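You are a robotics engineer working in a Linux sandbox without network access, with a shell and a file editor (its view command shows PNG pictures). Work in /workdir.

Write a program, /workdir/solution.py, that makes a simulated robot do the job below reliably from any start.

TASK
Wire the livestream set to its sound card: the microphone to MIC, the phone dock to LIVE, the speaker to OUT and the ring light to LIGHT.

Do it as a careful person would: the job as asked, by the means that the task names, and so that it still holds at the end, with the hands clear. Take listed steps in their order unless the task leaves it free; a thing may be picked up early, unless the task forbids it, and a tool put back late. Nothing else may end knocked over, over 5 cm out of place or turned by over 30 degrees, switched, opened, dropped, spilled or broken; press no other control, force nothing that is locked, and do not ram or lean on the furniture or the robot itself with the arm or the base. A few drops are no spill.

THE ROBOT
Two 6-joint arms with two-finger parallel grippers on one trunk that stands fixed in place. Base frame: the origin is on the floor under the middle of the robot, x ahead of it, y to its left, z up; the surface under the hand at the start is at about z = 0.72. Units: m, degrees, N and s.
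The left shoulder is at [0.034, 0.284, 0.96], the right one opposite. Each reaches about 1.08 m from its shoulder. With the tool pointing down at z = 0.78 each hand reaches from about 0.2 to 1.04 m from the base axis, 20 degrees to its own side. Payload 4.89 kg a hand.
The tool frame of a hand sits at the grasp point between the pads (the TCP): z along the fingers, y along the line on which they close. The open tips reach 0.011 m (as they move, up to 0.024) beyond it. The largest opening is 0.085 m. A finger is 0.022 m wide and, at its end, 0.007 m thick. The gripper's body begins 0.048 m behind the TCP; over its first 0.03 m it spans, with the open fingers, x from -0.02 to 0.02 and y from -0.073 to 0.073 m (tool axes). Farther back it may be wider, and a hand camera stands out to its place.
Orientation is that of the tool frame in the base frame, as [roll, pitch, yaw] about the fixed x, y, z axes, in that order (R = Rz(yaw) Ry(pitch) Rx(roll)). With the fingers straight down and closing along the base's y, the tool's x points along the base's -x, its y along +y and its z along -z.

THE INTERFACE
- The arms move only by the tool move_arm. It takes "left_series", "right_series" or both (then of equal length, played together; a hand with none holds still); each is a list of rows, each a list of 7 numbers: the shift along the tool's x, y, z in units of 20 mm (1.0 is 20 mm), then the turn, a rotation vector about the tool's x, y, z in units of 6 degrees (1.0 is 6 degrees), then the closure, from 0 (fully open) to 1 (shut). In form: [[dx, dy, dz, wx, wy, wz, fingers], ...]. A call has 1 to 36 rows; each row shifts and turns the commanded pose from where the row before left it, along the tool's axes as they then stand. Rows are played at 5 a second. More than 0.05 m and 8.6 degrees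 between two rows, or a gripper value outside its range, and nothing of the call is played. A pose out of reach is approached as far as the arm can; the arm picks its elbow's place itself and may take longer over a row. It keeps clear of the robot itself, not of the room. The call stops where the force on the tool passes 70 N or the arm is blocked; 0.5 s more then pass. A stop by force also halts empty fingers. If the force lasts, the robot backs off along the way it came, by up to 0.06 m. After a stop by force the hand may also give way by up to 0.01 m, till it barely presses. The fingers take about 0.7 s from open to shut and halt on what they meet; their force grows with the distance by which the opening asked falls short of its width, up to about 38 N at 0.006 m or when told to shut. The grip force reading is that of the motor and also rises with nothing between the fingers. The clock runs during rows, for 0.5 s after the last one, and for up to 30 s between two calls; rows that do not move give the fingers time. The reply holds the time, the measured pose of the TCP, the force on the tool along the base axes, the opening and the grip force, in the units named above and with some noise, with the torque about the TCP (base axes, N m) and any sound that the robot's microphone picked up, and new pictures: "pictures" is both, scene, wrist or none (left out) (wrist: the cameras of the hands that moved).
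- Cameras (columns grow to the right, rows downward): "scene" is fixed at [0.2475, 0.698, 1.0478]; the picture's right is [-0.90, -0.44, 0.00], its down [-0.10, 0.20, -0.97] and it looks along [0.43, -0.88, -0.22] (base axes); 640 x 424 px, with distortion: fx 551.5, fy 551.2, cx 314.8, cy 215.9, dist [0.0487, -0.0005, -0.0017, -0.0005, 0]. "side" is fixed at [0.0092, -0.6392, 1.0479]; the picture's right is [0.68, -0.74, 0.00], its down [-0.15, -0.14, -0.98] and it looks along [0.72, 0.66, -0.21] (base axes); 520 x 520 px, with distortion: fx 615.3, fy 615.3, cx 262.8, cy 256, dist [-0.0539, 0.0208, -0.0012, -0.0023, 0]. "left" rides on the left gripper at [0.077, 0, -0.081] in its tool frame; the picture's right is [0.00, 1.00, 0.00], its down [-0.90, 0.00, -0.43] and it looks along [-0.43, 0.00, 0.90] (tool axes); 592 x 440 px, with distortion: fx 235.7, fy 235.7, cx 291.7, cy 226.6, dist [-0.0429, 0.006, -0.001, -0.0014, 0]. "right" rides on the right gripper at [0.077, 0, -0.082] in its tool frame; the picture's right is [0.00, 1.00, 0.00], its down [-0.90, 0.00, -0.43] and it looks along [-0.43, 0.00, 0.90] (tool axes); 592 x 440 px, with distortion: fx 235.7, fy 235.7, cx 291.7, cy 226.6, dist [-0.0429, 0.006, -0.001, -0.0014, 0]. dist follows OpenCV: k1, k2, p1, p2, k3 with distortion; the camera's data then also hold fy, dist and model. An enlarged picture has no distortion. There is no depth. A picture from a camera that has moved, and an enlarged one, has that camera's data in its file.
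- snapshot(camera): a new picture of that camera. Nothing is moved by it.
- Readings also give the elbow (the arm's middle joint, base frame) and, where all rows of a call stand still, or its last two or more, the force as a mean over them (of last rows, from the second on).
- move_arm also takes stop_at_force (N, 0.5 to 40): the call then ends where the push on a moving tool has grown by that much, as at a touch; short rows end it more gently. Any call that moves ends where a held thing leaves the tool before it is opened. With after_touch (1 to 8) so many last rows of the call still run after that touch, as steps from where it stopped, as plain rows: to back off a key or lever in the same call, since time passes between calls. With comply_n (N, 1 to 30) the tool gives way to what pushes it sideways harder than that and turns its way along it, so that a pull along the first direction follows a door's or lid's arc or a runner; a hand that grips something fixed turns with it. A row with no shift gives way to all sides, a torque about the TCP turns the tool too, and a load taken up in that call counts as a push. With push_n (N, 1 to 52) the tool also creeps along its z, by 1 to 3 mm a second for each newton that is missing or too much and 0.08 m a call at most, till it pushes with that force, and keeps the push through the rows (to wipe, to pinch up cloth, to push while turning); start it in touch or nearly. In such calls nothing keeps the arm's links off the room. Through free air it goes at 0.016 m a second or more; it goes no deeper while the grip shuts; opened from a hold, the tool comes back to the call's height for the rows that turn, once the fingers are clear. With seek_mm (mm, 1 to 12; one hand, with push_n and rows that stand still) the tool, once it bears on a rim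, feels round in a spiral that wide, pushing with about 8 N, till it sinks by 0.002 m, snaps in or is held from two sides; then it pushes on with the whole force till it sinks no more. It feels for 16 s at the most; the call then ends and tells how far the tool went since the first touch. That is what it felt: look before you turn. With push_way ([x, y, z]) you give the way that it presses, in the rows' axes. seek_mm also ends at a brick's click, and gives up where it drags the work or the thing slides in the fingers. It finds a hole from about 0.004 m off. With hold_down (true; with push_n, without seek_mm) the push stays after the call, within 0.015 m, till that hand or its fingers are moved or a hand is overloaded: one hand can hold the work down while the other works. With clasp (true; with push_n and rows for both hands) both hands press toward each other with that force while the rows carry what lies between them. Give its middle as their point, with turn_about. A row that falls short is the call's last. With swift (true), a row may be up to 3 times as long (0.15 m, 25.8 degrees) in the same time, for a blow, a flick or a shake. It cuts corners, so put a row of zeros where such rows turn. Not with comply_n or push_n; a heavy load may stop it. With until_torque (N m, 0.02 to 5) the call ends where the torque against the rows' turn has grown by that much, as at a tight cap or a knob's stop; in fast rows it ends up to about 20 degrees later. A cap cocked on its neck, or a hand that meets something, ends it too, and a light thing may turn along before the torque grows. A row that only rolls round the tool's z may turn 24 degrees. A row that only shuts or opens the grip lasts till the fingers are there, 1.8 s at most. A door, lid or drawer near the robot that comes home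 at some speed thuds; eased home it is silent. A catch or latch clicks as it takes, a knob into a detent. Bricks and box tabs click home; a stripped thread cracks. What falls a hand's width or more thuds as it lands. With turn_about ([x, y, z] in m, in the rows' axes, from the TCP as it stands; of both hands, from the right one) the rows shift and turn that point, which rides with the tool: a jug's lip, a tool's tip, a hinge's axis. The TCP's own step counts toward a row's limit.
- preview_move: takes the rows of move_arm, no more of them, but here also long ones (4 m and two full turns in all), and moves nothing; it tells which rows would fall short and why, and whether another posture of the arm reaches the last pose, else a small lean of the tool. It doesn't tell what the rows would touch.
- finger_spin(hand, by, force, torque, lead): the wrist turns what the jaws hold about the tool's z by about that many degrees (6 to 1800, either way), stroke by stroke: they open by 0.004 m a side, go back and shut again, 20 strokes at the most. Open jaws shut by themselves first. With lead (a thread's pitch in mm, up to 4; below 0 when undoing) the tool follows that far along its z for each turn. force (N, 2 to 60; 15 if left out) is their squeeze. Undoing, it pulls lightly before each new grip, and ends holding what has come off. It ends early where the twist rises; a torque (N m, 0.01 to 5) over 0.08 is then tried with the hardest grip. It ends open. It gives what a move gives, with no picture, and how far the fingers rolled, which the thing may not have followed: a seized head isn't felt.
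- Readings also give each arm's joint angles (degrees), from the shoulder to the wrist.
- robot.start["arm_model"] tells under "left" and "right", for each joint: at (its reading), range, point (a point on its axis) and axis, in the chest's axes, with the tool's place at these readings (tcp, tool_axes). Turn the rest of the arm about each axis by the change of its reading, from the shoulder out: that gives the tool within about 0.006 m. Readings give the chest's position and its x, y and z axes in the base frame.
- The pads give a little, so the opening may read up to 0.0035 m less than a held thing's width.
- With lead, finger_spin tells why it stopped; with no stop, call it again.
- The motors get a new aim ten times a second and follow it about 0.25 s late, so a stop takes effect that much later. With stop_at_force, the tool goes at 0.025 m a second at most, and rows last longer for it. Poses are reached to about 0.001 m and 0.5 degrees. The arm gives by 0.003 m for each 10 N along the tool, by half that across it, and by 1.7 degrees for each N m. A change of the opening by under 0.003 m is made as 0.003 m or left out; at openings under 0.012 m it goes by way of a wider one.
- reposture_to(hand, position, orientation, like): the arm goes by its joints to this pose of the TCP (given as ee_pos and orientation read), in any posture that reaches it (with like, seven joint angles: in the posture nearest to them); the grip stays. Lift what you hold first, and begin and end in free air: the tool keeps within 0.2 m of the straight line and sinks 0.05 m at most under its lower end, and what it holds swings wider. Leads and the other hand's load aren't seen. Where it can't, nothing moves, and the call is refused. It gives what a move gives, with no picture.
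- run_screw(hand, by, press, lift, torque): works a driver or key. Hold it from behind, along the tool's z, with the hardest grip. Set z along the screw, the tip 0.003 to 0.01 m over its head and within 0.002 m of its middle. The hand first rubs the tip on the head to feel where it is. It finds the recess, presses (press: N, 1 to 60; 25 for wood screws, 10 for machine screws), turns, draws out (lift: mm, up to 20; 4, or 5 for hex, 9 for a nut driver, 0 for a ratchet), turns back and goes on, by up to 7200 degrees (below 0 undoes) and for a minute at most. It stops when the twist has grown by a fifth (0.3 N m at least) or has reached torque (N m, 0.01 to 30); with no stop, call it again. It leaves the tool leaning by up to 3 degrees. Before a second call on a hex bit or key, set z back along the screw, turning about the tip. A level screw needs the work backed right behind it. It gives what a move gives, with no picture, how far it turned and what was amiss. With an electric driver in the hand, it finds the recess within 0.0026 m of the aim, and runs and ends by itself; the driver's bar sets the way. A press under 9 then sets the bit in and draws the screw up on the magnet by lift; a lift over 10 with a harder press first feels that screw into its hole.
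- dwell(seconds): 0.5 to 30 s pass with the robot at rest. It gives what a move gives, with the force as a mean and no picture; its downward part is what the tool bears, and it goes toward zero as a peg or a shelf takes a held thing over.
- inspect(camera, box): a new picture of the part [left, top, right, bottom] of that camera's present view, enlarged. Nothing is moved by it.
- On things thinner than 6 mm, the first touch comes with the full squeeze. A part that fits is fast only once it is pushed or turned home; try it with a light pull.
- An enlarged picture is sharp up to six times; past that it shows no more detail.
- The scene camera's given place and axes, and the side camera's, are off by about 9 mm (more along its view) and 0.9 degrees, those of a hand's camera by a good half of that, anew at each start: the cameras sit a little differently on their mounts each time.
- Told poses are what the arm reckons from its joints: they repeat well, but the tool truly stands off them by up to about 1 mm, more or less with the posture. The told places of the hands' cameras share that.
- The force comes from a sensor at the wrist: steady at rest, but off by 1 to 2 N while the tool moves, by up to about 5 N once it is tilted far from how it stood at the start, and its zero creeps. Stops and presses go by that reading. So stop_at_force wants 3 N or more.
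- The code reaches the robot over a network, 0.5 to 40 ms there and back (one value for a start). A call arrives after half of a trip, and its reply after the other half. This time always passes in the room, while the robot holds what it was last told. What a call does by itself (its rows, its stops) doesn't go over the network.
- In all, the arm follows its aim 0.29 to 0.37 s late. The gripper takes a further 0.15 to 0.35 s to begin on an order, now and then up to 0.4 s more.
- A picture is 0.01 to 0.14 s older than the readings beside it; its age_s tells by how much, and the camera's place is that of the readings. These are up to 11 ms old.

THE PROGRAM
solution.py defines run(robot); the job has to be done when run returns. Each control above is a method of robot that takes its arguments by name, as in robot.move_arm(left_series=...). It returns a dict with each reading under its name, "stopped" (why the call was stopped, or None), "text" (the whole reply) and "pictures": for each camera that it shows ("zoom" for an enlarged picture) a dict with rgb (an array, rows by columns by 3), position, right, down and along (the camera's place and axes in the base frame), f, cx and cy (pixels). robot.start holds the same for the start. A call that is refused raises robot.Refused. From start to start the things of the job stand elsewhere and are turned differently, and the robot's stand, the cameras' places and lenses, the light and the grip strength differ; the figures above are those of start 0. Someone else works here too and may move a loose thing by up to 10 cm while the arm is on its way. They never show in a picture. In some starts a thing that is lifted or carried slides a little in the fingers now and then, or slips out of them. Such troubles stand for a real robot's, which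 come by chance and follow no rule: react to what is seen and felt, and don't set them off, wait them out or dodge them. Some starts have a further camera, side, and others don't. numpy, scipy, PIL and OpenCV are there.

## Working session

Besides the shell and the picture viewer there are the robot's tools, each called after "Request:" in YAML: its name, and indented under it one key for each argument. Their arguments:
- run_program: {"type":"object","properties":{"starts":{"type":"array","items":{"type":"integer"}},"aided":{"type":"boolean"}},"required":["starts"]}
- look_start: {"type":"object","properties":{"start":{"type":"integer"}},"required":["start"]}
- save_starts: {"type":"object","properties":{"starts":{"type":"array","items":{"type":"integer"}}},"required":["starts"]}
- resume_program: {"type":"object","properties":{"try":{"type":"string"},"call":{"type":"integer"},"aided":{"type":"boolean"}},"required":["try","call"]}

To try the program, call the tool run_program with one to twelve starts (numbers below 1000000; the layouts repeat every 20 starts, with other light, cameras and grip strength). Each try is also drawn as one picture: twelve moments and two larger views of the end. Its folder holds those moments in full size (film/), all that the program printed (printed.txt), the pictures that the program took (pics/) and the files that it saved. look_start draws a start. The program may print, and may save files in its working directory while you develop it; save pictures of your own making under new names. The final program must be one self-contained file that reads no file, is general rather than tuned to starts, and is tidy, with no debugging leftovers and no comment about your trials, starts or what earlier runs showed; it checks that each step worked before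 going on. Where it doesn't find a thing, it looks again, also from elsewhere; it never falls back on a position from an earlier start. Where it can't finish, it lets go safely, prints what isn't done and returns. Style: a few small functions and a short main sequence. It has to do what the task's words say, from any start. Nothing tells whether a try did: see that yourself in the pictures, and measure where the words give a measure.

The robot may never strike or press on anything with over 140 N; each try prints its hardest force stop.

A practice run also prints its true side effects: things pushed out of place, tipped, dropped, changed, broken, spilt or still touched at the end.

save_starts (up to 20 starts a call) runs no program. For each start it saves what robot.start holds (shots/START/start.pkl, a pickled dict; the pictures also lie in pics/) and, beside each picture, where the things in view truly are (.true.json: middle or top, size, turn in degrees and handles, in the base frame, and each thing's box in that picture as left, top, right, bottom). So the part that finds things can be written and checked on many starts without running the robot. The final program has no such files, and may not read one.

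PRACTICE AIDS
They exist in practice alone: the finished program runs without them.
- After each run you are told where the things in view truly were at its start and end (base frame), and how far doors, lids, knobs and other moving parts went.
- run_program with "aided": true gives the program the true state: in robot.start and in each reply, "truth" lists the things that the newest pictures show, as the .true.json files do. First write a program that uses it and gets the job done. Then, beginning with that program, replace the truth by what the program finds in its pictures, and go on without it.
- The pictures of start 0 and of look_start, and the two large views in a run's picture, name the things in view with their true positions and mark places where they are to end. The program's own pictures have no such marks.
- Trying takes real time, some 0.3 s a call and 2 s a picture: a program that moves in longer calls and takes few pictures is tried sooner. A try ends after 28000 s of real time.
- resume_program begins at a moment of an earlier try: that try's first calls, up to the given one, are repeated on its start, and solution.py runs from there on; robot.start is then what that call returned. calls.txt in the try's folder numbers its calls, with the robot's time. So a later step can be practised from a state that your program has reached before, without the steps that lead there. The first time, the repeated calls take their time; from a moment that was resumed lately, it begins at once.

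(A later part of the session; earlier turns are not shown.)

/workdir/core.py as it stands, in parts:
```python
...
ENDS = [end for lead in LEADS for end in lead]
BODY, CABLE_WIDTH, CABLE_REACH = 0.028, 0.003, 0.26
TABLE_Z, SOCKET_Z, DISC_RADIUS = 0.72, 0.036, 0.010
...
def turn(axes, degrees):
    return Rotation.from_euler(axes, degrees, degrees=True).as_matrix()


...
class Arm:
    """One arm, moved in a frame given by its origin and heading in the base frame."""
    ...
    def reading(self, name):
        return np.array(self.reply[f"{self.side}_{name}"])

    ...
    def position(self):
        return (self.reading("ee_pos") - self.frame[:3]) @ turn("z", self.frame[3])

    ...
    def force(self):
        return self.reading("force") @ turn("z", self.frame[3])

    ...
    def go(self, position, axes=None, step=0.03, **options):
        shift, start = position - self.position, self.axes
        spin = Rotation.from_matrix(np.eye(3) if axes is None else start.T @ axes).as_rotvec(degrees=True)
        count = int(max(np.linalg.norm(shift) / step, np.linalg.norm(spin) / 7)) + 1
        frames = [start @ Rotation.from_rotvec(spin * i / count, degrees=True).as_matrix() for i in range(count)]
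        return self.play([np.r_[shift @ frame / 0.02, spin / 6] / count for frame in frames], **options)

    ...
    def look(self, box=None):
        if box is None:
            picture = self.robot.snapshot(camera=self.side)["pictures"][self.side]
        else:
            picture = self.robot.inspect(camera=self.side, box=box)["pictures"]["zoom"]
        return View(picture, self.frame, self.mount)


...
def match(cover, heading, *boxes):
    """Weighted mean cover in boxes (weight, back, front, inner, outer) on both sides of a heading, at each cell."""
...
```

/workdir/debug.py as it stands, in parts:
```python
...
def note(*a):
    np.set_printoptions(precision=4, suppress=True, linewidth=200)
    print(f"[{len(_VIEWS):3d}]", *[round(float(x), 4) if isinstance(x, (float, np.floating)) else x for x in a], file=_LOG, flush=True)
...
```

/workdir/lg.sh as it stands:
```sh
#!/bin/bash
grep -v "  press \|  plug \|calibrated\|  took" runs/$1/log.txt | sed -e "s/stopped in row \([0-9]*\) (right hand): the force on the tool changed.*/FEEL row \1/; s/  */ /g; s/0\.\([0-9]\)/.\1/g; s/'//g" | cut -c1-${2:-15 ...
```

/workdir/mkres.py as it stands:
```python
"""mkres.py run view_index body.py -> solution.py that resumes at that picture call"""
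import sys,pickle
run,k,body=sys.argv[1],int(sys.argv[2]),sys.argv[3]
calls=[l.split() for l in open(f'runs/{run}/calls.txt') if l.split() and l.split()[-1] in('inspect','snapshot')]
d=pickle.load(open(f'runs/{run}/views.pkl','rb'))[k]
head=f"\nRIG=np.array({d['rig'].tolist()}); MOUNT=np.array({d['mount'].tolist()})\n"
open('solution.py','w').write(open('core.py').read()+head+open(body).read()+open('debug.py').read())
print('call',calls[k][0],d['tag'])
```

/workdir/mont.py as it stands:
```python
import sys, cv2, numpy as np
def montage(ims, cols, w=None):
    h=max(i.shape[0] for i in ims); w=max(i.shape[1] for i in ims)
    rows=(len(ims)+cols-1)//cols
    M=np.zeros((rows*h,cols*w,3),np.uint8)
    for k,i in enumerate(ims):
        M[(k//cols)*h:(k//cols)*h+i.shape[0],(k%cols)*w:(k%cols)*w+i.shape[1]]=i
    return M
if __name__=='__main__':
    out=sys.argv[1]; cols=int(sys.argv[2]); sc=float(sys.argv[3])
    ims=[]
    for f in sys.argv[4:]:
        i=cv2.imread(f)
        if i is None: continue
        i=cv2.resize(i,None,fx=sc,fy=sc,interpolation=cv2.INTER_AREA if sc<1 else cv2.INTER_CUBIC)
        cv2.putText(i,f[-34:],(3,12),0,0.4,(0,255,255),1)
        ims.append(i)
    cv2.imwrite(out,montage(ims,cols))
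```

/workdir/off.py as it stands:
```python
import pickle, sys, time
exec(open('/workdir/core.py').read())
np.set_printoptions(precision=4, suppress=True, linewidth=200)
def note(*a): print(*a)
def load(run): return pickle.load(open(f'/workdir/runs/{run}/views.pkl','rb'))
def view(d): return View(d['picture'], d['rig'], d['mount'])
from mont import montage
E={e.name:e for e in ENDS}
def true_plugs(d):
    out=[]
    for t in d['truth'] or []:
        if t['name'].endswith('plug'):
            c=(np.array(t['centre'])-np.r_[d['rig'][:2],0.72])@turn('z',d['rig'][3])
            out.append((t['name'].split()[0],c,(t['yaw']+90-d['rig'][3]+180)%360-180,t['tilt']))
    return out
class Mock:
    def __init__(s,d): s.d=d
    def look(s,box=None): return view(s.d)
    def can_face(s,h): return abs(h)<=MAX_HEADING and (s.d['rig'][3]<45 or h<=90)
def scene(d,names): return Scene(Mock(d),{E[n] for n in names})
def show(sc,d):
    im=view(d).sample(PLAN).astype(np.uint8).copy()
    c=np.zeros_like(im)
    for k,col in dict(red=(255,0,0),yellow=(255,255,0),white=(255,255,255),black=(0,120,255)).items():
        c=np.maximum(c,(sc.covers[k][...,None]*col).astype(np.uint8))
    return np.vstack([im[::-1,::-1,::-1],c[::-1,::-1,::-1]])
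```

Request:
run_program:
  starts: [21010,21111,21212,21313,21414,21515,21616,21717,21818,21919]

```text
start 21010: the program ran to its end; ended at 588 s after 416 calls; force stops 0; side effects: none; picture: runs/026_start21010/film.png
truly, at the start (base frame, m): red lead middle [0.531, 0.162, 0.723]; red plug middle [0.635, 0.196, 0.727], turned -97.0 degrees; red plug middle [0.623, 0.105, 0.727], turned -97.0 degrees; white lead middle [0.61, 0.0, 0.723]; white plug middle [0.698, 0.045, 0.725], turned -91.0 degrees; white plug middle [0.696, -0.047, 0.725], turned -91.0 degrees; yellow lead middle [0.549, -0.021, 0.724]; yellow plug middle [0.64, 0.025, 0.726], turned -89.0 degrees; yellow plug middle [0.64, -0.067, 0.726], turned -90.0 degrees; black lead middle [0.554, -0.217, 0.723]; black plug middle [0.628, -0.149, 0.725], turned -75.0 degrees; black plug middle [0.652, -0.238, 0.726], turned -75.0 degrees; shadow drum middle [0.62, -0.405, 0.759], turned -90.0 degrees
truly, at the end (base frame, m): red lead middle [0.655, 0.201, 0.745]; red plug middle [0.743, 0.29, 0.756], turned -90.0 degrees; red plug middle [0.743, 0.112, 0.756], turned -90.0 degrees; white lead middle [0.646, 0.134, 0.745]; white plug middle [0.731, 0.192, 0.756], turned -90.0 degrees; white plug middle [0.731, 0.076, 0.756], turned -90.0 degrees; yellow lead middle [0.647, -0.055, 0.743]; yellow plug middle [0.735, 0.004, 0.756], turned -90.0 degrees; yellow plug middle [0.735, -0.115, 0.756], turned -90.0 degrees; black lead middle [0.655, -0.121, 0.747]; black plug middle [0.732, -0.032, 0.756], turned -90.0 degrees; black plug middle [0.733, -0.212, 0.756], turned -90.0 degrees; shadow drum middle [0.62, -0.405, 0.759], turned -90.0 degrees; sweets tray leaflet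 middle [0.934, -0.4, 0.853], turned 90.0 degrees; electric candle middle [0.575, -0.49, 0.762], turned -90.0 degrees; green lantern roof middle [0.755, -0.505, 0.741], turned -90.0 degrees
All four leads are plugged in.

start 21111: the program ran to its end; ended at 663 s after 446 calls; force stops 0; side effects: none; picture: runs/026_start21111/film.png
truly, at the start (base frame, m): red lead middle [0.585, 0.189, 0.723]; red plug middle [0.683, 0.236, 0.727], turned -90.0 degrees; red plug middle [0.684, 0.144, 0.727], turned -90.0 degrees; white lead middle [0.605, 0.066, 0.724]; white plug middle [0.692, 0.114, 0.725], turned -89.0 degrees; white plug middle [0.692, 0.022, 0.725], turned -89.0 degrees; yellow lead middle [0.554, 0.017, 0.723]; yellow plug middle [0.648, 0.058, 0.726], turned -93.0 degrees; yellow plug middle [0.643, -0.034, 0.726], turned -93.0 degrees; black lead middle [0.598, -0.15, 0.723]; black plug middle [0.698, -0.153, 0.725], turned -120.0 degrees; black plug middle [0.652, -0.233, 0.726], turned -120.0 degrees; shadow drum middle [0.62, -0.455, 0.759], turned -90.0 degrees; electric candle middle [0.575, -0.54, 0.762], turned -90.0 degrees
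truly, at the end (base frame, m): red lead middle [0.655, 0.151, 0.747]; red plug middle [0.743, 0.24, 0.756], turned -90.0 degrees; red plug middle [0.743, 0.062, 0.756], turned -90.0 degrees; white lead middle [0.647, 0.084, 0.744]; white plug middle [0.731, 0.142, 0.756], turned -90.0 degrees; white plug middle [0.731, 0.026, 0.756], turned -90.0 degrees; yellow lead middle [0.647, -0.106, 0.743]; yellow plug middle [0.735, -0.046, 0.756], turned -90.0 degrees; yellow plug middle [0.735, -0.165, 0.756], turned -90.0 degrees; black lead middle [0.656, -0.171, 0.748]; black plug middle [0.732, -0.082, 0.756], turned -90.0 degrees; black plug middle [0.733, -0.262, 0.756], turned -90.0 degrees; shadow drum middle [0.62, -0.455, 0.759], turned -90.0 degrees; sweets tray leaflet middle [0.934, -0.45, 0.853], turned 90.0 degrees; green lantern roof middle [0.755, -0.555, 0.741], turned -90.0 degrees; electric candle middle [0.575, -0.54, 0.762], turned -90.0 degrees
black lead: the plug was gone at a closer look
black lead: the plug was gone at a closer look
black lead: the plug was gone at a closer look
All four leads are plugged in.

start 21212: the program ran to its end; ended at 741 s after 558 calls; force stops 0; side effects: none; picture: runs/026_start21212/film.png
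truly, at the start (base frame, m): red lead middle [0.577, 0.244, 0.723]; red plug middle [0.683, 0.269, 0.727], turned -102.0 degrees; red plug middle [0.665, 0.178, 0.727], turned -102.0 degrees; white lead middle [0.617, 0.011, 0.723]; white plug middle [0.698, 0.067, 0.725], turned -83.0 degrees; white plug middle [0.709, -0.024, 0.725], turned -83.0 degrees; yellow lead middle [0.604, -0.098, 0.723]; yellow plug middle [0.701, -0.067, 0.726], turned -99.0 degrees; yellow plug middle [0.687, -0.158, 0.726], turned -99.0 degrees; black lead middle [0.505, -0.229, 0.723]; black plug middle [0.582, -0.166, 0.725], turned -78.0 degrees; black plug middle [0.601, -0.256, 0.726], turned -78.0 degrees; shadow drum middle [0.62, -0.455, 0.759], turned -90.0 degrees; phin leaflet middle [0.934, -0.01, 0.853], turned 90.0 degrees; sweets tray leaflet middle [0.934, -0.45, 0.853], turned 90.0 degrees; electric candle middle [0.575, -0.54, 0.762], turned -90.0 degrees
truly, at the end (base frame, m): red lead middle [0.656, 0.157, 0.748]; red plug middle [0.743, 0.24, 0.756], turned -90.0 degrees; red plug middle [0.743, 0.062, 0.756], turned -90.0 degrees; white lead middle [0.646, 0.085, 0.749]; white plug middle [0.731, 0.142, 0.756], turned -90.0 degrees; white plug middle [0.731, 0.026, 0.756], turned -90.0 degrees; yellow lead middle [0.647, -0.106, 0.743]; yellow plug middle [0.735, -0.046, 0.756], turned -90.0 degrees; yellow plug middle [0.735, -0.165, 0.756], turned -90.0 degrees; black lead middle [0.655, -0.171, 0.748]; black plug middle [0.732, -0.082, 0.756], turned -90.0 degrees; black plug middle [0.733, -0.262, 0.756], turned -90.0 degrees; shadow drum middle [0.62, -0.455, 0.759], turned -90.0 degrees; sweets tray leaflet middle [0.934, -0.45, 0.853], turned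 90.0 degrees; electric candle middle [0.575, -0.54, 0.762], turned -90.0 degrees; green lantern roof middle [0.755, -0.555, 0.741], turned -90.0 degrees
red lead: the plug did not go in
red lead: the plug did not go in
red lead: the plug did not go in
red lead: the plug did not go in
All four leads are plugged in.

start 21313: the program ran to its end; ended at 659 s after 469 calls; force stops 0; side effects: none; picture: runs/026_start21313/film.png
truly, at the start (base frame, m): red lead middle [0.496, 0.136, 0.725]; red plug middle [0.594, 0.185, 0.727], turned -87.0 degrees; red plug middle [0.596, 0.096, 0.727], turned -87.0 degrees; white lead middle [0.603, 0.039, 0.723]; white plug middle [0.68, 0.101, 0.725], turned -78.0 degrees; white plug middle [0.696, 0.011, 0.725], turned -79.0 degrees; yellow lead middle [0.53, 0.081, 0.724]; yellow plug middle [0.619, 0.13, 0.726], turned -87.0 degrees; yellow plug middle [0.622, 0.038, 0.726], turned -88.0 degrees; black lead middle [0.533, -0.216, 0.723]; black plug middle [0.586, -0.131, 0.725], turned -60.0 degrees; black plug middle [0.633, -0.21, 0.726], turned -60.0 degrees; shadow drum middle [0.62, -0.405, 0.759], turned -90.0 degrees
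truly, at the end (base frame, m): red lead middle [0.655, 0.202, 0.745]; red plug middle [0.743, 0.29, 0.756], turned -89.0 degrees; red plug middle [0.743, 0.112, 0.756], turned -90.0 degrees; white lead middle [0.646, 0.134, 0.745]; white plug middle [0.731, 0.192, 0.756], turned -90.0 degrees; white plug middle [0.731, 0.076, 0.756], turned -90.0 degrees; yellow lead middle [0.647, -0.056, 0.743]; yellow plug middle [0.735, 0.004, 0.756], turned -90.0 degrees; yellow plug middle [0.735, -0.115, 0.756], turned -90.0 degrees; black lead middle [0.655, -0.121, 0.747]; black plug middle [0.732, -0.032, 0.756], turned -90.0 degrees; black plug middle [0.733, -0.212, 0.756], turned -90.0 degrees; shadow drum middle [0.62, -0.405, 0.759], turned -90.0 degrees; sweets tray leaflet middle [0.934, -0.4, 0.853], turned 90.0 degrees; electric candle middle [0.575, -0.49, 0.762], turned -90.0 degrees; green lantern roof middle [0.755, -0.505, 0.741], turned -90.0 degrees
All four leads are plugged in.

start 21414: the program ran to its end; ended at 551 s after 411 calls; force stops 0; side effects: none; picture: runs/026_start21414/film.png
truly, at the start (base frame, m): red lead middle [0.546, 0.222, 0.723]; red plug middle [0.648, 0.261, 0.727], turned -94.0 degrees; red plug middle [0.641, 0.169, 0.727], turned -94.0 degrees; white lead middle [0.584, 0.034, 0.723]; white plug middle [0.65, 0.107, 0.725], turned -70.0 degrees; white plug middle [0.681, 0.021, 0.725], turned -70.0 degrees; yellow lead middle [0.553, -0.11, 0.723]; yellow plug middle [0.642, -0.064, 0.726], turned -87.0 degrees; yellow plug middle [0.646, -0.156, 0.726], turned -87.0 degrees; black lead middle [0.482, -0.229, 0.721]; black plug middle [0.561, -0.168, 0.725], turned -80.0 degrees; black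 plug middle [0.577, -0.258, 0.726], turned -80.0 degrees; shadow drum middle [0.62, -0.455, 0.759], turned -90.0 degrees; electric candle middle [0.575, -0.54, 0.762], turned -90.0 degrees; green lantern roof middle [0.755, -0.555, 0.741], turned -90.0 degrees; sweets tray leaflet middle [0.934, -0.45, 0.853], turned 90.0 degrees
truly, at the end (base frame, m): red lead middle [0.656, 0.151, 0.745]; red plug middle [0.743, 0.24, 0.756], turned -90.0 degrees; red plug middle [0.743, 0.062, 0.756], turned -90.0 degrees; white lead middle [0.646, 0.084, 0.746]; white plug middle [0.731, 0.142, 0.756], turned -90.0 degrees; white plug middle [0.731, 0.026, 0.756], turned -90.0 degrees; yellow lead middle [0.647, -0.103, 0.743]; yellow plug middle [0.735, -0.046, 0.756], turned -90.0 degrees; yellow plug middle [0.735, -0.165, 0.756], turned -90.0 degrees; black lead middle [0.655, -0.171, 0.748]; black plug middle [0.732, -0.082, 0.756], turned -90.0 degrees; black plug middle [0.733, -0.262, 0.756], turned -90.0 degrees; shadow drum middle [0.62, -0.455, 0.759], turned -90.0 degrees; sweets tray leaflet middle [0.934, -0.45, 0.853], turned 90.0 degrees; electric candle middle [0.575, -0.54, 0.762], turned -90.0 degrees; green lantern roof middle [0.755, -0.555, 0.741], turned -90.0 degrees
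All four leads are plugged in.

start 21515: the program ran to its end; ended at 551 s after 407 calls; force stops 0; side effects: none; picture: runs/026_start21515/film.png
truly, at the start (base frame, m): red lead middle [0.57, 0.134, 0.723]; red plug middle [0.674, 0.167, 0.727], turned -98.0 degrees; red plug middle [0.661, 0.076, 0.727], turned -98.0 degrees; white lead middle [0.556, -0.061, 0.724]; white plug middle [0.634, -0.001, 0.725], turned -81.0 degrees; white plug middle [0.649, -0.092, 0.725], turned -81.0 degrees; yellow lead middle [0.587, -0.097, 0.723]; yellow plug middle [0.679, -0.053, 0.726], turned -91.0 degrees; yellow plug middle [0.677, -0.145, 0.726], turned -91.0 degrees; black lead middle [0.471, -0.223, 0.719]; black plug middle [0.54, -0.152, 0.725], turned -72.0 degrees; black plug middle [0.569, -0.238, 0.726], turned -72.0 degrees; shadow drum middle [0.62, -0.455, 0.759], turned -90.0 degrees; electric candle middle [0.575, -0.54, 0.762], turned -90.0 degrees; sweets tray leaflet middle [0.934, -0.45, 0.853], turned 90.0 degrees; green lantern roof middle [0.755, -0.555, 0.741], turned -90.0 degrees
truly, at the end (base frame, m): red lead middle [0.656, 0.151, 0.745]; red plug middle [0.743, 0.24, 0.756], turned -90.0 degrees; red plug middle [0.743, 0.062, 0.756], turned -90.0 degrees; white lead middle [0.646, 0.083, 0.745]; white plug middle [0.731, 0.142, 0.756], turned -90.0 degrees; white plug middle [0.731, 0.026, 0.756], turned -90.0 degrees; yellow lead middle [0.648, -0.105, 0.742]; yellow plug middle [0.735, -0.046, 0.756], turned -90.0 degrees; yellow plug middle [0.735, -0.165, 0.756], turned -90.0 degrees; black lead middle [0.655, -0.171, 0.747]; black plug middle [0.732, -0.082, 0.756], turned -90.0 degrees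; black plug middle [0.733, -0.262, 0.756], turned -90.0 degrees; shadow drum middle [0.62, -0.455, 0.759], turned -90.0 degrees; sweets tray leaflet middle [0.934, -0.45, 0.853], turned 90.0 degrees; electric candle middle [0.575, -0.54, 0.762], turned -90.0 degrees; green lantern roof middle [0.755, -0.555, 0.741], turned -90.0 degrees
All four leads are plugged in.

start 21616: the program ran to its end; ended at 632 s after 449 calls; force stops 0; side effects: none; picture: runs/026_start21616/film.png
truly, at the start (base frame, m): red lead middle [0.52, 0.21, 0.723]; red plug middle [0.621, 0.251, 0.727], turned -93.0 degrees; red plug middle [0.616, 0.16, 0.727], turned -93.0 degrees; white lead middle [0.607, 0.126, 0.728]; white plug middle [0.698, 0.16, 0.725], turned -97.0 degrees; white plug middle [0.688, 0.069, 0.725], turned -96.0 degrees; yellow lead middle [0.522, 0.003, 0.723]; yellow plug middle [0.611, 0.052, 0.726], turned -88.0 degrees; yellow plug middle [0.615, -0.04, 0.726], turned -88.0 degrees; black lead middle [0.55, -0.19, 0.723]; black plug middle [0.65, -0.18, 0.725], turned -112.0 degrees; black plug middle [0.616, -0.266, 0.726], turned -112.0 degrees; shadow drum middle [0.62, -0.455, 0.759], turned -90.0 degrees; electric candle middle [0.575, -0.54, 0.762], turned -90.0 degrees; green lantern roof middle [0.755, -0.555, 0.741], turned -90.0 degrees; sweets tray leaflet middle [0.934, -0.45, 0.853], turned 90.0 degrees
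truly, at the end (base frame, m): red lead middle [0.657, 0.153, 0.74]; red plug middle [0.743, 0.24, 0.756], turned -90.0 degrees; red plug middle [0.743, 0.062, 0.756], turned -90.0 degrees; white lead middle [0.646, 0.085, 0.751]; white plug middle [0.731, 0.142, 0.756], turned -90.0 degrees; white plug middle [0.731, 0.026, 0.756], turned -90.0 degrees; yellow lead middle [0.647, -0.106, 0.743]; yellow plug middle [0.735, -0.046, 0.756], turned -90.0 degrees; yellow plug middle [0.735, -0.165, 0.756], turned -90.0 degrees; black lead middle [0.655, -0.171, 0.747]; black plug middle [0.732, -0.082, 0.756], turned -90.0 degrees; black plug middle [0.733, -0.262, 0.756], turned -90.0 degrees; shadow drum middle [0.62, -0.455, 0.759], turned -90.0 degrees; sweets tray leaflet middle [0.934, -0.45, 0.853], turned 90.0 degrees; electric candle middle [0.575, -0.54, 0.762], turned -90.0 degrees; green lantern roof middle [0.755, -0.555, 0.741], turned -90.0 degrees
white lead: the lead caught while it was dragged
All four leads are plugged in.

start 21717: the program ran to its end; ended at 513 s after 390 calls; force stops 0; side effects: none; picture: runs/026_start21717/film.png
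truly, at the start (base frame, m): red lead middle [0.537, 0.151, 0.723]; red plug middle [0.623, 0.218, 0.727], turned -77.0 degrees; red plug middle [0.643, 0.128, 0.727], turned -77.0 degrees; white lead middle [0.536, -0.028, 0.723]; white plug middle [0.591, 0.054, 0.725], turned -62.0 degrees; white plug middle [0.635, -0.027, 0.725], turned -62.0 degrees; yellow lead middle [0.602, -0.134, 0.723]; yellow plug middle [0.701, -0.115, 0.726], turned -106.0 degrees; yellow plug middle [0.676, -0.203, 0.726], turned -106.0 degrees; black lead middle [0.568, -0.301, 0.723]; black plug middle [0.659, -0.258, 0.725], turned -92.0 degrees; black plug middle [0.655, -0.35, 0.726], turned -92.0 degrees; shadow drum middle [0.62, -0.505, 0.759], turned -90.0 degrees; electric candle middle [0.575, -0.59, 0.762], turned -90.0 degrees
truly, at the end (base frame, m): red lead middle [0.656, 0.101, 0.745]; red plug middle [0.743, 0.19, 0.756], turned -90.0 degrees; red plug middle [0.743, 0.012, 0.756], turned -90.0 degrees; white lead middle [0.646, 0.034, 0.745]; white plug middle [0.731, 0.092, 0.756], turned -90.0 degrees; white plug middle [0.731, -0.024, 0.756], turned -90.0 degrees; yellow lead middle [0.647, -0.156, 0.743]; yellow plug middle [0.735, -0.096, 0.756], turned -90.0 degrees; yellow plug middle [0.735, -0.215, 0.756], turned -90.0 degrees; black lead middle [0.655, -0.221, 0.748]; black plug middle [0.732, -0.132, 0.756], turned -90.0 degrees; black plug middle [0.733, -0.312, 0.756], turned -90.0 degrees; shadow drum middle [0.62, -0.505, 0.759], turned -90.0 degrees; sweets tray leaflet middle [0.934, -0.5, 0.853], turned 90.0 degrees; electric candle middle [0.575, -0.59, 0.762], turned -90.0 degrees; green lantern roof middle [0.755, -0.605, 0.741], turned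 -90.0 degrees
All four leads are plugged in.

start 21818: the program ran to its end; ended at 569 s after 428 calls; force stops 0; side effects: none; picture: runs/026_start21818/film.png
truly, at the start (base frame, m): red lead middle [0.502, -0.211, 0.723]; red plug middle [0.449, -0.116, 0.727], turned 4.0 degrees; red plug middle [0.541, -0.11, 0.727], turned 4.0 degrees; white lead middle [0.609, -0.114, 0.723]; white plug middle [0.546, -0.037, 0.725], turned 12.0 degrees; white plug middle [0.636, -0.019, 0.725], turned 12.0 degrees; yellow lead middle [0.675, -0.173, 0.724]; yellow plug middle [0.605, -0.1, 0.726], turned 18.0 degrees; yellow plug middle [0.693, -0.073, 0.726], turned 17.0 degrees; black lead middle [0.807, -0.134, 0.723]; black plug middle [0.768, -0.043, 0.725], turned -5.0 degrees; black plug middle [0.859, -0.05, 0.726], turned -5.0 degrees; phin leaflet middle [0.61, 0.234, 0.853], turned -180.0 degrees; red phin cup middle [0.735, 0.415, 0.75], turned -180.0 degrees; small coffee glass middle [0.83, 0.387, 0.759], turned -180.0 degrees; gold phin cup middle [0.455, 0.405, 0.75], turned -180.0 degrees
truly, at the end (base frame, m): red lead middle [0.449, -0.044, 0.745]; red plug middle [0.36, 0.043, 0.756], turned 0.0 degrees; red plug middle [0.538, 0.043, 0.756], turned 0.0 degrees; white lead middle [0.516, -0.054, 0.746]; white plug middle [0.458, 0.031, 0.756], turned 0.0 degrees; white plug middle [0.574, 0.031, 0.756], turned 0.0 degrees; yellow lead middle [0.706, -0.053, 0.743]; yellow plug middle [0.646, 0.035, 0.756], turned 0.0 degrees; yellow plug middle [0.765, 0.035, 0.756], turned 0.0 degrees; black lead middle [0.772, -0.045, 0.749]; black plug middle [0.682, 0.032, 0.756], turned 0.0 degrees; black plug middle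 [0.862, 0.033, 0.756], turned 0.0 degrees; shadow drum middle [1.055, -0.08, 0.759], turned 0.0 degrees; sweets tray leaflet middle [1.05, 0.234, 0.853], turned -180.0 degrees; electric candle middle [1.14, -0.125, 0.762], turned 0.0 degrees; green lantern roof middle [1.155, 0.055, 0.741], turned 0.0 degrees
All four leads are plugged in.

start 21919: the program ran to its end; ended at 590 s after 412 calls; force stops 0; side effects: none; picture: runs/026_start21919/film.png
truly, at the start (base frame, m): red lead middle [0.399, -0.203, 0.723]; red plug middle [0.363, -0.1, 0.727], turned -6.0 degrees; red plug middle [0.454, -0.11, 0.727], turned -6.0 degrees; white lead middle [0.558, -0.169, 0.723]; white plug middle [0.522, -0.076, 0.725], turned -7.0 degrees; white plug middle [0.613, -0.087, 0.725], turned -7.0 degrees; yellow lead middle [0.677, -0.096, 0.723]; yellow plug middle [0.62, -0.012, 0.726], turned 8.0 degrees; yellow plug middle [0.711, 0.0, 0.726], turned 8.0 degrees; black lead middle [0.838, -0.141, 0.723]; black plug middle [0.771, -0.067, 0.725], turned 14.0 degrees; black plug middle [0.86, -0.044, 0.726], turned 14.0 degrees; phin leaflet middle [0.61, 0.234, 0.853], turned -180.0 degrees; gold phin cup middle [0.455, 0.405, 0.75], turned -180.0 degrees; red phin cup middle [0.735, 0.415, 0.75], turned -180.0 degrees; small coffee glass middle [0.83, 0.387, 0.759], turned -180.0 degrees
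truly, at the end (base frame, m): red lead middle [0.449, -0.044, 0.745]; red plug middle [0.36, 0.043, 0.756], turned 0.0 degrees; red plug middle [0.538, 0.043, 0.756], turned 0.0 degrees; white lead middle [0.516, -0.054, 0.746]; white plug middle [0.458, 0.031, 0.756], turned 0.0 degrees; white plug middle [0.574, 0.031, 0.756], turned 0.0 degrees; yellow lead middle [0.706, -0.053, 0.743]; yellow plug middle [0.646, 0.035, 0.756], turned 0.0 degrees; yellow plug middle [0.765, 0.035, 0.756], turned 0.0 degrees; black lead middle [0.771, -0.045, 0.748]; black plug middle [0.682, 0.032, 0.756], turned 0.0 degrees; black plug middle [0.862, 0.033, 0.756], turned 0.0 degrees; shadow drum middle [1.055, -0.08, 0.759], turned 0.0 degrees; sweets tray leaflet middle [1.05, 0.234, 0.853], turned -180.0 degrees; green lantern roof middle [1.155, 0.055, 0.741], turned 0.0 degrees; electric candle middle [1.14, -0.125, 0.762], turned 0.0 degrees
All four leads are plugged in.
```

```bash
cd /workdir && cp solution.py final_v6.py && cat core.py debug.py > solution.py && python3 -c "import solution"
```

```text
(no output)
```

Request:
run_program:
  starts: [21212,6505,21111]
  aided: true

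```text
start 21212: the program ran to its end; ended at 541 s after 414 calls; force stops 0; side effects: none; picture: runs/027_start21212/film.png
truly, at the start (base frame, m): red lead middle [0.577, 0.244, 0.723]; red plug middle [0.683, 0.269, 0.727], turned -102.0 degrees; red plug middle [0.665, 0.178, 0.727], turned -102.0 degrees; white lead middle [0.617, 0.011, 0.723]; white plug middle [0.698, 0.067, 0.725], turned -83.0 degrees; white plug middle [0.709, -0.024, 0.725], turned -83.0 degrees; yellow lead middle [0.604, -0.098, 0.723]; yellow plug middle [0.701, -0.067, 0.726], turned -99.0 degrees; yellow plug middle [0.687, -0.158, 0.726], turned -99.0 degrees; black lead middle [0.505, -0.229, 0.723]; black plug middle [0.582, -0.166, 0.725], turned -78.0 degrees; black plug middle [0.601, -0.256, 0.726], turned -78.0 degrees; shadow drum middle [0.62, -0.455, 0.759], turned -90.0 degrees; phin leaflet middle [0.934, -0.01, 0.853], turned 90.0 degrees; sweets tray leaflet middle [0.934, -0.45, 0.853], turned 90.0 degrees; electric candle middle [0.575, -0.54, 0.762], turned -90.0 degrees
truly, at the end (base frame, m): red lead middle [0.656, 0.151, 0.745]; red plug middle [0.743, 0.24, 0.756], turned -90.0 degrees; red plug middle [0.743, 0.062, 0.756], turned -90.0 degrees; white lead middle [0.646, 0.084, 0.745]; white plug middle [0.731, 0.142, 0.756], turned -90.0 degrees; white plug middle [0.731, 0.026, 0.756], turned -90.0 degrees; yellow lead middle [0.647, -0.106, 0.743]; yellow plug middle [0.735, -0.046, 0.756], turned -90.0 degrees; yellow plug middle [0.735, -0.165, 0.756], turned -90.0 degrees; black lead middle [0.655, -0.171, 0.747]; black plug middle [0.732, -0.082, 0.756], turned -90.0 degrees; black plug middle [0.733, -0.262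, 0.756], turned -90.0 degrees; phin leaflet middle [0.934, -0.01, 0.853], turned 90.0 degrees
All four leads are plugged in.

start 6505: the program ran to its end; ended at 657 s after 482 calls; force stops 0; side effects: none; picture: runs/027_start6505/film.png
truly, at the start (base frame, m): red lead middle [0.562, 0.256, 0.723]; red plug middle [0.671, 0.248, 0.727], turned -119.0 degrees; red plug middle [0.626, 0.168, 0.727], turned -119.0 degrees; white lead middle [0.507, 0.011, 0.722]; white plug middle [0.545, 0.093, 0.725], turned -62.0 degrees; white plug middle [0.622, 0.008, 0.725], turned -72.0 degrees; yellow lead middle [0.539, 0.014, 0.724]; yellow plug middle [0.647, 0.043, 0.726], turned -96.0 degrees; yellow plug middle [0.611, -0.04, 0.726], turned -91.0 degrees; black lead middle [0.618, -0.315, 0.723]; black plug middle [0.688, -0.244, 0.725], turned -73.0 degrees; black plug middle [0.716, -0.332, 0.726], turned -72.0 degrees; shadow drum middle [0.62, -0.455, 0.759], turned -90.0 degrees; sweets tray leaflet middle [0.934, -0.45, 0.853], turned 90.0 degrees; electric candle middle [0.575, -0.54, 0.762], turned -90.0 degrees; green lantern roof middle [0.755, -0.555, 0.741], turned -90.0 degrees
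truly, at the end (base frame, m): red lead middle [0.656, 0.151, 0.745]; red plug middle [0.743, 0.24, 0.756], turned -90.0 degrees; red plug middle [0.743, 0.062, 0.756], turned -90.0 degrees; white lead middle [0.646, 0.084, 0.745]; white plug middle [0.731, 0.142, 0.756], turned -90.0 degrees; white plug middle [0.731, 0.026, 0.756], turned -90.0 degrees; yellow lead middle [0.647, -0.106, 0.743]; yellow plug middle [0.735, -0.046, 0.756], turned -90.0 degrees; yellow plug middle [0.735, -0.165, 0.756], turned -90.0 degrees; black lead middle [0.655, -0.171, 0.747]; black plug middle [0.732, -0.082, 0.756], turned -90.0 degrees; black plug middle [0.732, -0.262, 0.755], turned -91.0 degrees; phin leaflet middle [0.934, -0.01, 0.853], turned 90.0 degrees
red lead: the plug did not go in
yellow lead: no place to drag the plug to
All four leads are plugged in.

start 21111: the program ran to its end; ended at 655 s after 454 calls; force stops 0; side effects: none; picture: runs/027_start21111/film.png
truly, at the start (base frame, m): red lead middle [0.585, 0.189, 0.723]; red plug middle [0.683, 0.236, 0.727], turned -90.0 degrees; red plug middle [0.684, 0.144, 0.727], turned -90.0 degrees; white lead middle [0.605, 0.066, 0.724]; white plug middle [0.692, 0.114, 0.725], turned -89.0 degrees; white plug middle [0.692, 0.022, 0.725], turned -89.0 degrees; yellow lead middle [0.554, 0.017, 0.723]; yellow plug middle [0.648, 0.058, 0.726], turned -93.0 degrees; yellow plug middle [0.643, -0.034, 0.726], turned -93.0 degrees; black lead middle [0.598, -0.15, 0.723]; black plug middle [0.698, -0.153, 0.725], turned -120.0 degrees; black plug middle [0.652, -0.233, 0.726], turned -120.0 degrees; shadow drum middle [0.62, -0.455, 0.759], turned -90.0 degrees; electric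 candle middle [0.575, -0.54, 0.762], turned -90.0 degrees
truly, at the end (base frame, m): red lead middle [0.655, 0.151, 0.747]; red plug middle [0.743, 0.24, 0.756], turned -90.0 degrees; red plug middle [0.743, 0.062, 0.756], turned -90.0 degrees; white lead middle [0.647, 0.084, 0.743]; white plug middle [0.731, 0.142, 0.756], turned -90.0 degrees; white plug middle [0.731, 0.026, 0.756], turned -90.0 degrees; yellow lead middle [0.647, -0.106, 0.743]; yellow plug middle [0.735, -0.046, 0.756], turned -90.0 degrees; yellow plug middle [0.735, -0.165, 0.756], turned -90.0 degrees; black lead middle [0.655, -0.171, 0.748]; black plug middle [0.732, -0.082, 0.756], turned -90.0 degrees; black plug middle [0.733, -0.262, 0.756], turned -90.0 degrees; phin leaflet middle [0.934, -0.01, 0.853], turned 90.0 degrees
black lead: the plug was gone at a closer look
black lead: the plug was gone at a closer look
black lead: the plug was gone at a closer look
All four leads are plugged in.
```

```bash
cd /workdir && cp final_v6.py solution.py; for s in 21212 6505; do echo == $s; grep -v "sees" runs/027_start$s/log.txt | sed -n '1,/hold dock\|hold LIVE/p' | cut -c1-170; done; ./lg.sh 027_start21111 150 | sed -n '/hold OUT\|hold speaker/,$p' | grep -v FAIL
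```

```text
== 21212
[  5] calibrated 20 20 [ 0.7418 -0.0103  0.7186 -0.0411] [ 0.004   0.0017  0.0076 -0.0283  0.3945 -0.4251]
[ 12] calibrated 35 35 [ 0.7425 -0.01    0.7203 -0.0073] [ 0.0035  0.0035  0.0073  0.1007  0.5071 -0.3944]
[ 14]   hold MIC [-0.0939  0.1927  0.    ] -10 [0.015, 0.015] 0.0055 
[ 14]   took 0.0148 [-0.0004 -0.0003 -0.0005] [0.2 0.1 0.8]
[ 15]   push SNAP peak 22 -8:18 -7:22 -3:18 -1:18 1:19 3:21!
[ 17]   hold microphone [-0.0816  0.2439  0.    ] 50 [0.015] 0.0055 
[ 17]   took 0.0148 [-0.     -0.0007 -0.0007] [0.3999 0.6001 0.9   ]
[ 18]   push SNAP peak 14 -10:10 -9:13 -6:12 -3:12 -1:11 1:14!
[ 20]   drag [-0.095  0.072  0.   ] 5 by [-0.026 -0.029  0.   ] 0
[ 20]   took 0.0028 [-0.0006 -0.0003 -0.    ] [-0.3001  0.4     0.8   ]
[ 22]   hold dock [-0.073   0.0547  0.    ] 5 [0.014, 0.014] 0.0055 
== 6505
[  5] calibrated 20 20 [ 0.7419 -0.009   0.7199 -0.0139] [ 0.0063  0.0018 -0.0046 -0.0946 -0.0728  0.6251]
[ 12] calibrated 34 34 [ 0.7424 -0.0095  0.7203  0.009 ] [ 0.0061  0.0019 -0.0048 -0.0466 -0.0778  0.6987]
[ 14]   hold MIC [-0.1315  0.188   0.    ] -30 [0.015, 0.015] 0.0055 
[ 14]   took 0.0147 [-0.0002 -0.0001  0.0007] [ 0.4     0.0999 -0.7   ]
[ 15]   push FAIL peak 26 -6:25 -3:26 -1:26 2:25 5:26 8:25
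[ 15]      stop in call 68 stopped in row 6 (right hand): the held thing left the tool; the commanded pose is now the measured one
[ 15]   TROUBLE the plug did not go in
[ 17]   hold MIC [-0.046   0.0773  0.    ] -5 [0.015, 0.015] 0.0055 
[ 17]   took 0.0147 [ 0.0003 -0.0001 -0.0005] [ 0.3001  0.5    -1.    ]
[ 18]   push SNAP peak 22 -8:17 -7:22 -2:18 -1:20 2:20 4:21!
[ 20]   hold microphone [-0.0828  0.2382  0.    ] 45 [0.015] 0.0055 
[ 20]   took 0.0147 [ 0.0001 -0.0002  0.0001] [ 0.3001  0.9    -0.2   ]
[ 21]   push SNAP peak 22 -9:16 -9:22 -6:20 -3:17 -0:17 2:17!
[ 23]   hold dock [-0.2015  0.101   0.    ] 30 [0.014, 0.014] 0.0055 
[ 28] hold speaker [-.16 -.0053 0. ] 5 [.012, .012] .0055 
[ 29] push SNAP peak 16 -9:4 -7:5 -6:9 -5:12 -2:13 -0:16!
[ 31] sees {OUT: ([-.151, .028], 80, .97)}
[ 31] hold OUT [-.1517 .0241 0. ] 80 [.012] .0055 
[ 32] push SNAP peak 15 -7:3 -4:4 -3:8 -1:9 2:10! 2:15
[ 34] sees {LIGHT: ([-.05, -.141], -30, .84)}
[ 34] drag [-.167 -.103 0. ] 25 by [-.022 -.065 0. ] 0
[ 36] sees {}
[ 36] TROUBLE the plug was gone at a closer look
[ 38] sees {}
[ 38] TROUBLE the plug was gone at a closer look
[ 40] sees {ring light: ([-.089, -.238], -5, .88)}
[ 40] hold ring light [-.093 -.2377 0. ] -5 [.017, .012] .0055 
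[ 41] push SNAP peak 20 -8:5 -7:10 -5:13 -4:17 -3:20 1:17!
[ 43] sees {}
[ 43] TROUBLE the plug was gone at a closer look
[ 45] sees {}
[ 45] drag [-.116 -.167 0. ] 15 by [-.044 -.076 0. ] 0
[ 47] sees {LIGHT: ([-.093, -.189], 20, .91)}
[ 47] hold LIGHT [-.0968 -.1904 0. ] 20 [.017] .0055 
[ 48] push SNAP peak 17 -8:3 -6:6 -5:10 -4:14 0:10! 0:17
[ 49] VERDICT r:microphone(1,-0) r:MIC(1,-0) w:dock(-11,-0) w:LIVE(-11,-0) y:OUT(-7,-0) y:speaker(-7,-0) b:LIGHT(-10,-0) b:ring light(-9,-0)
```

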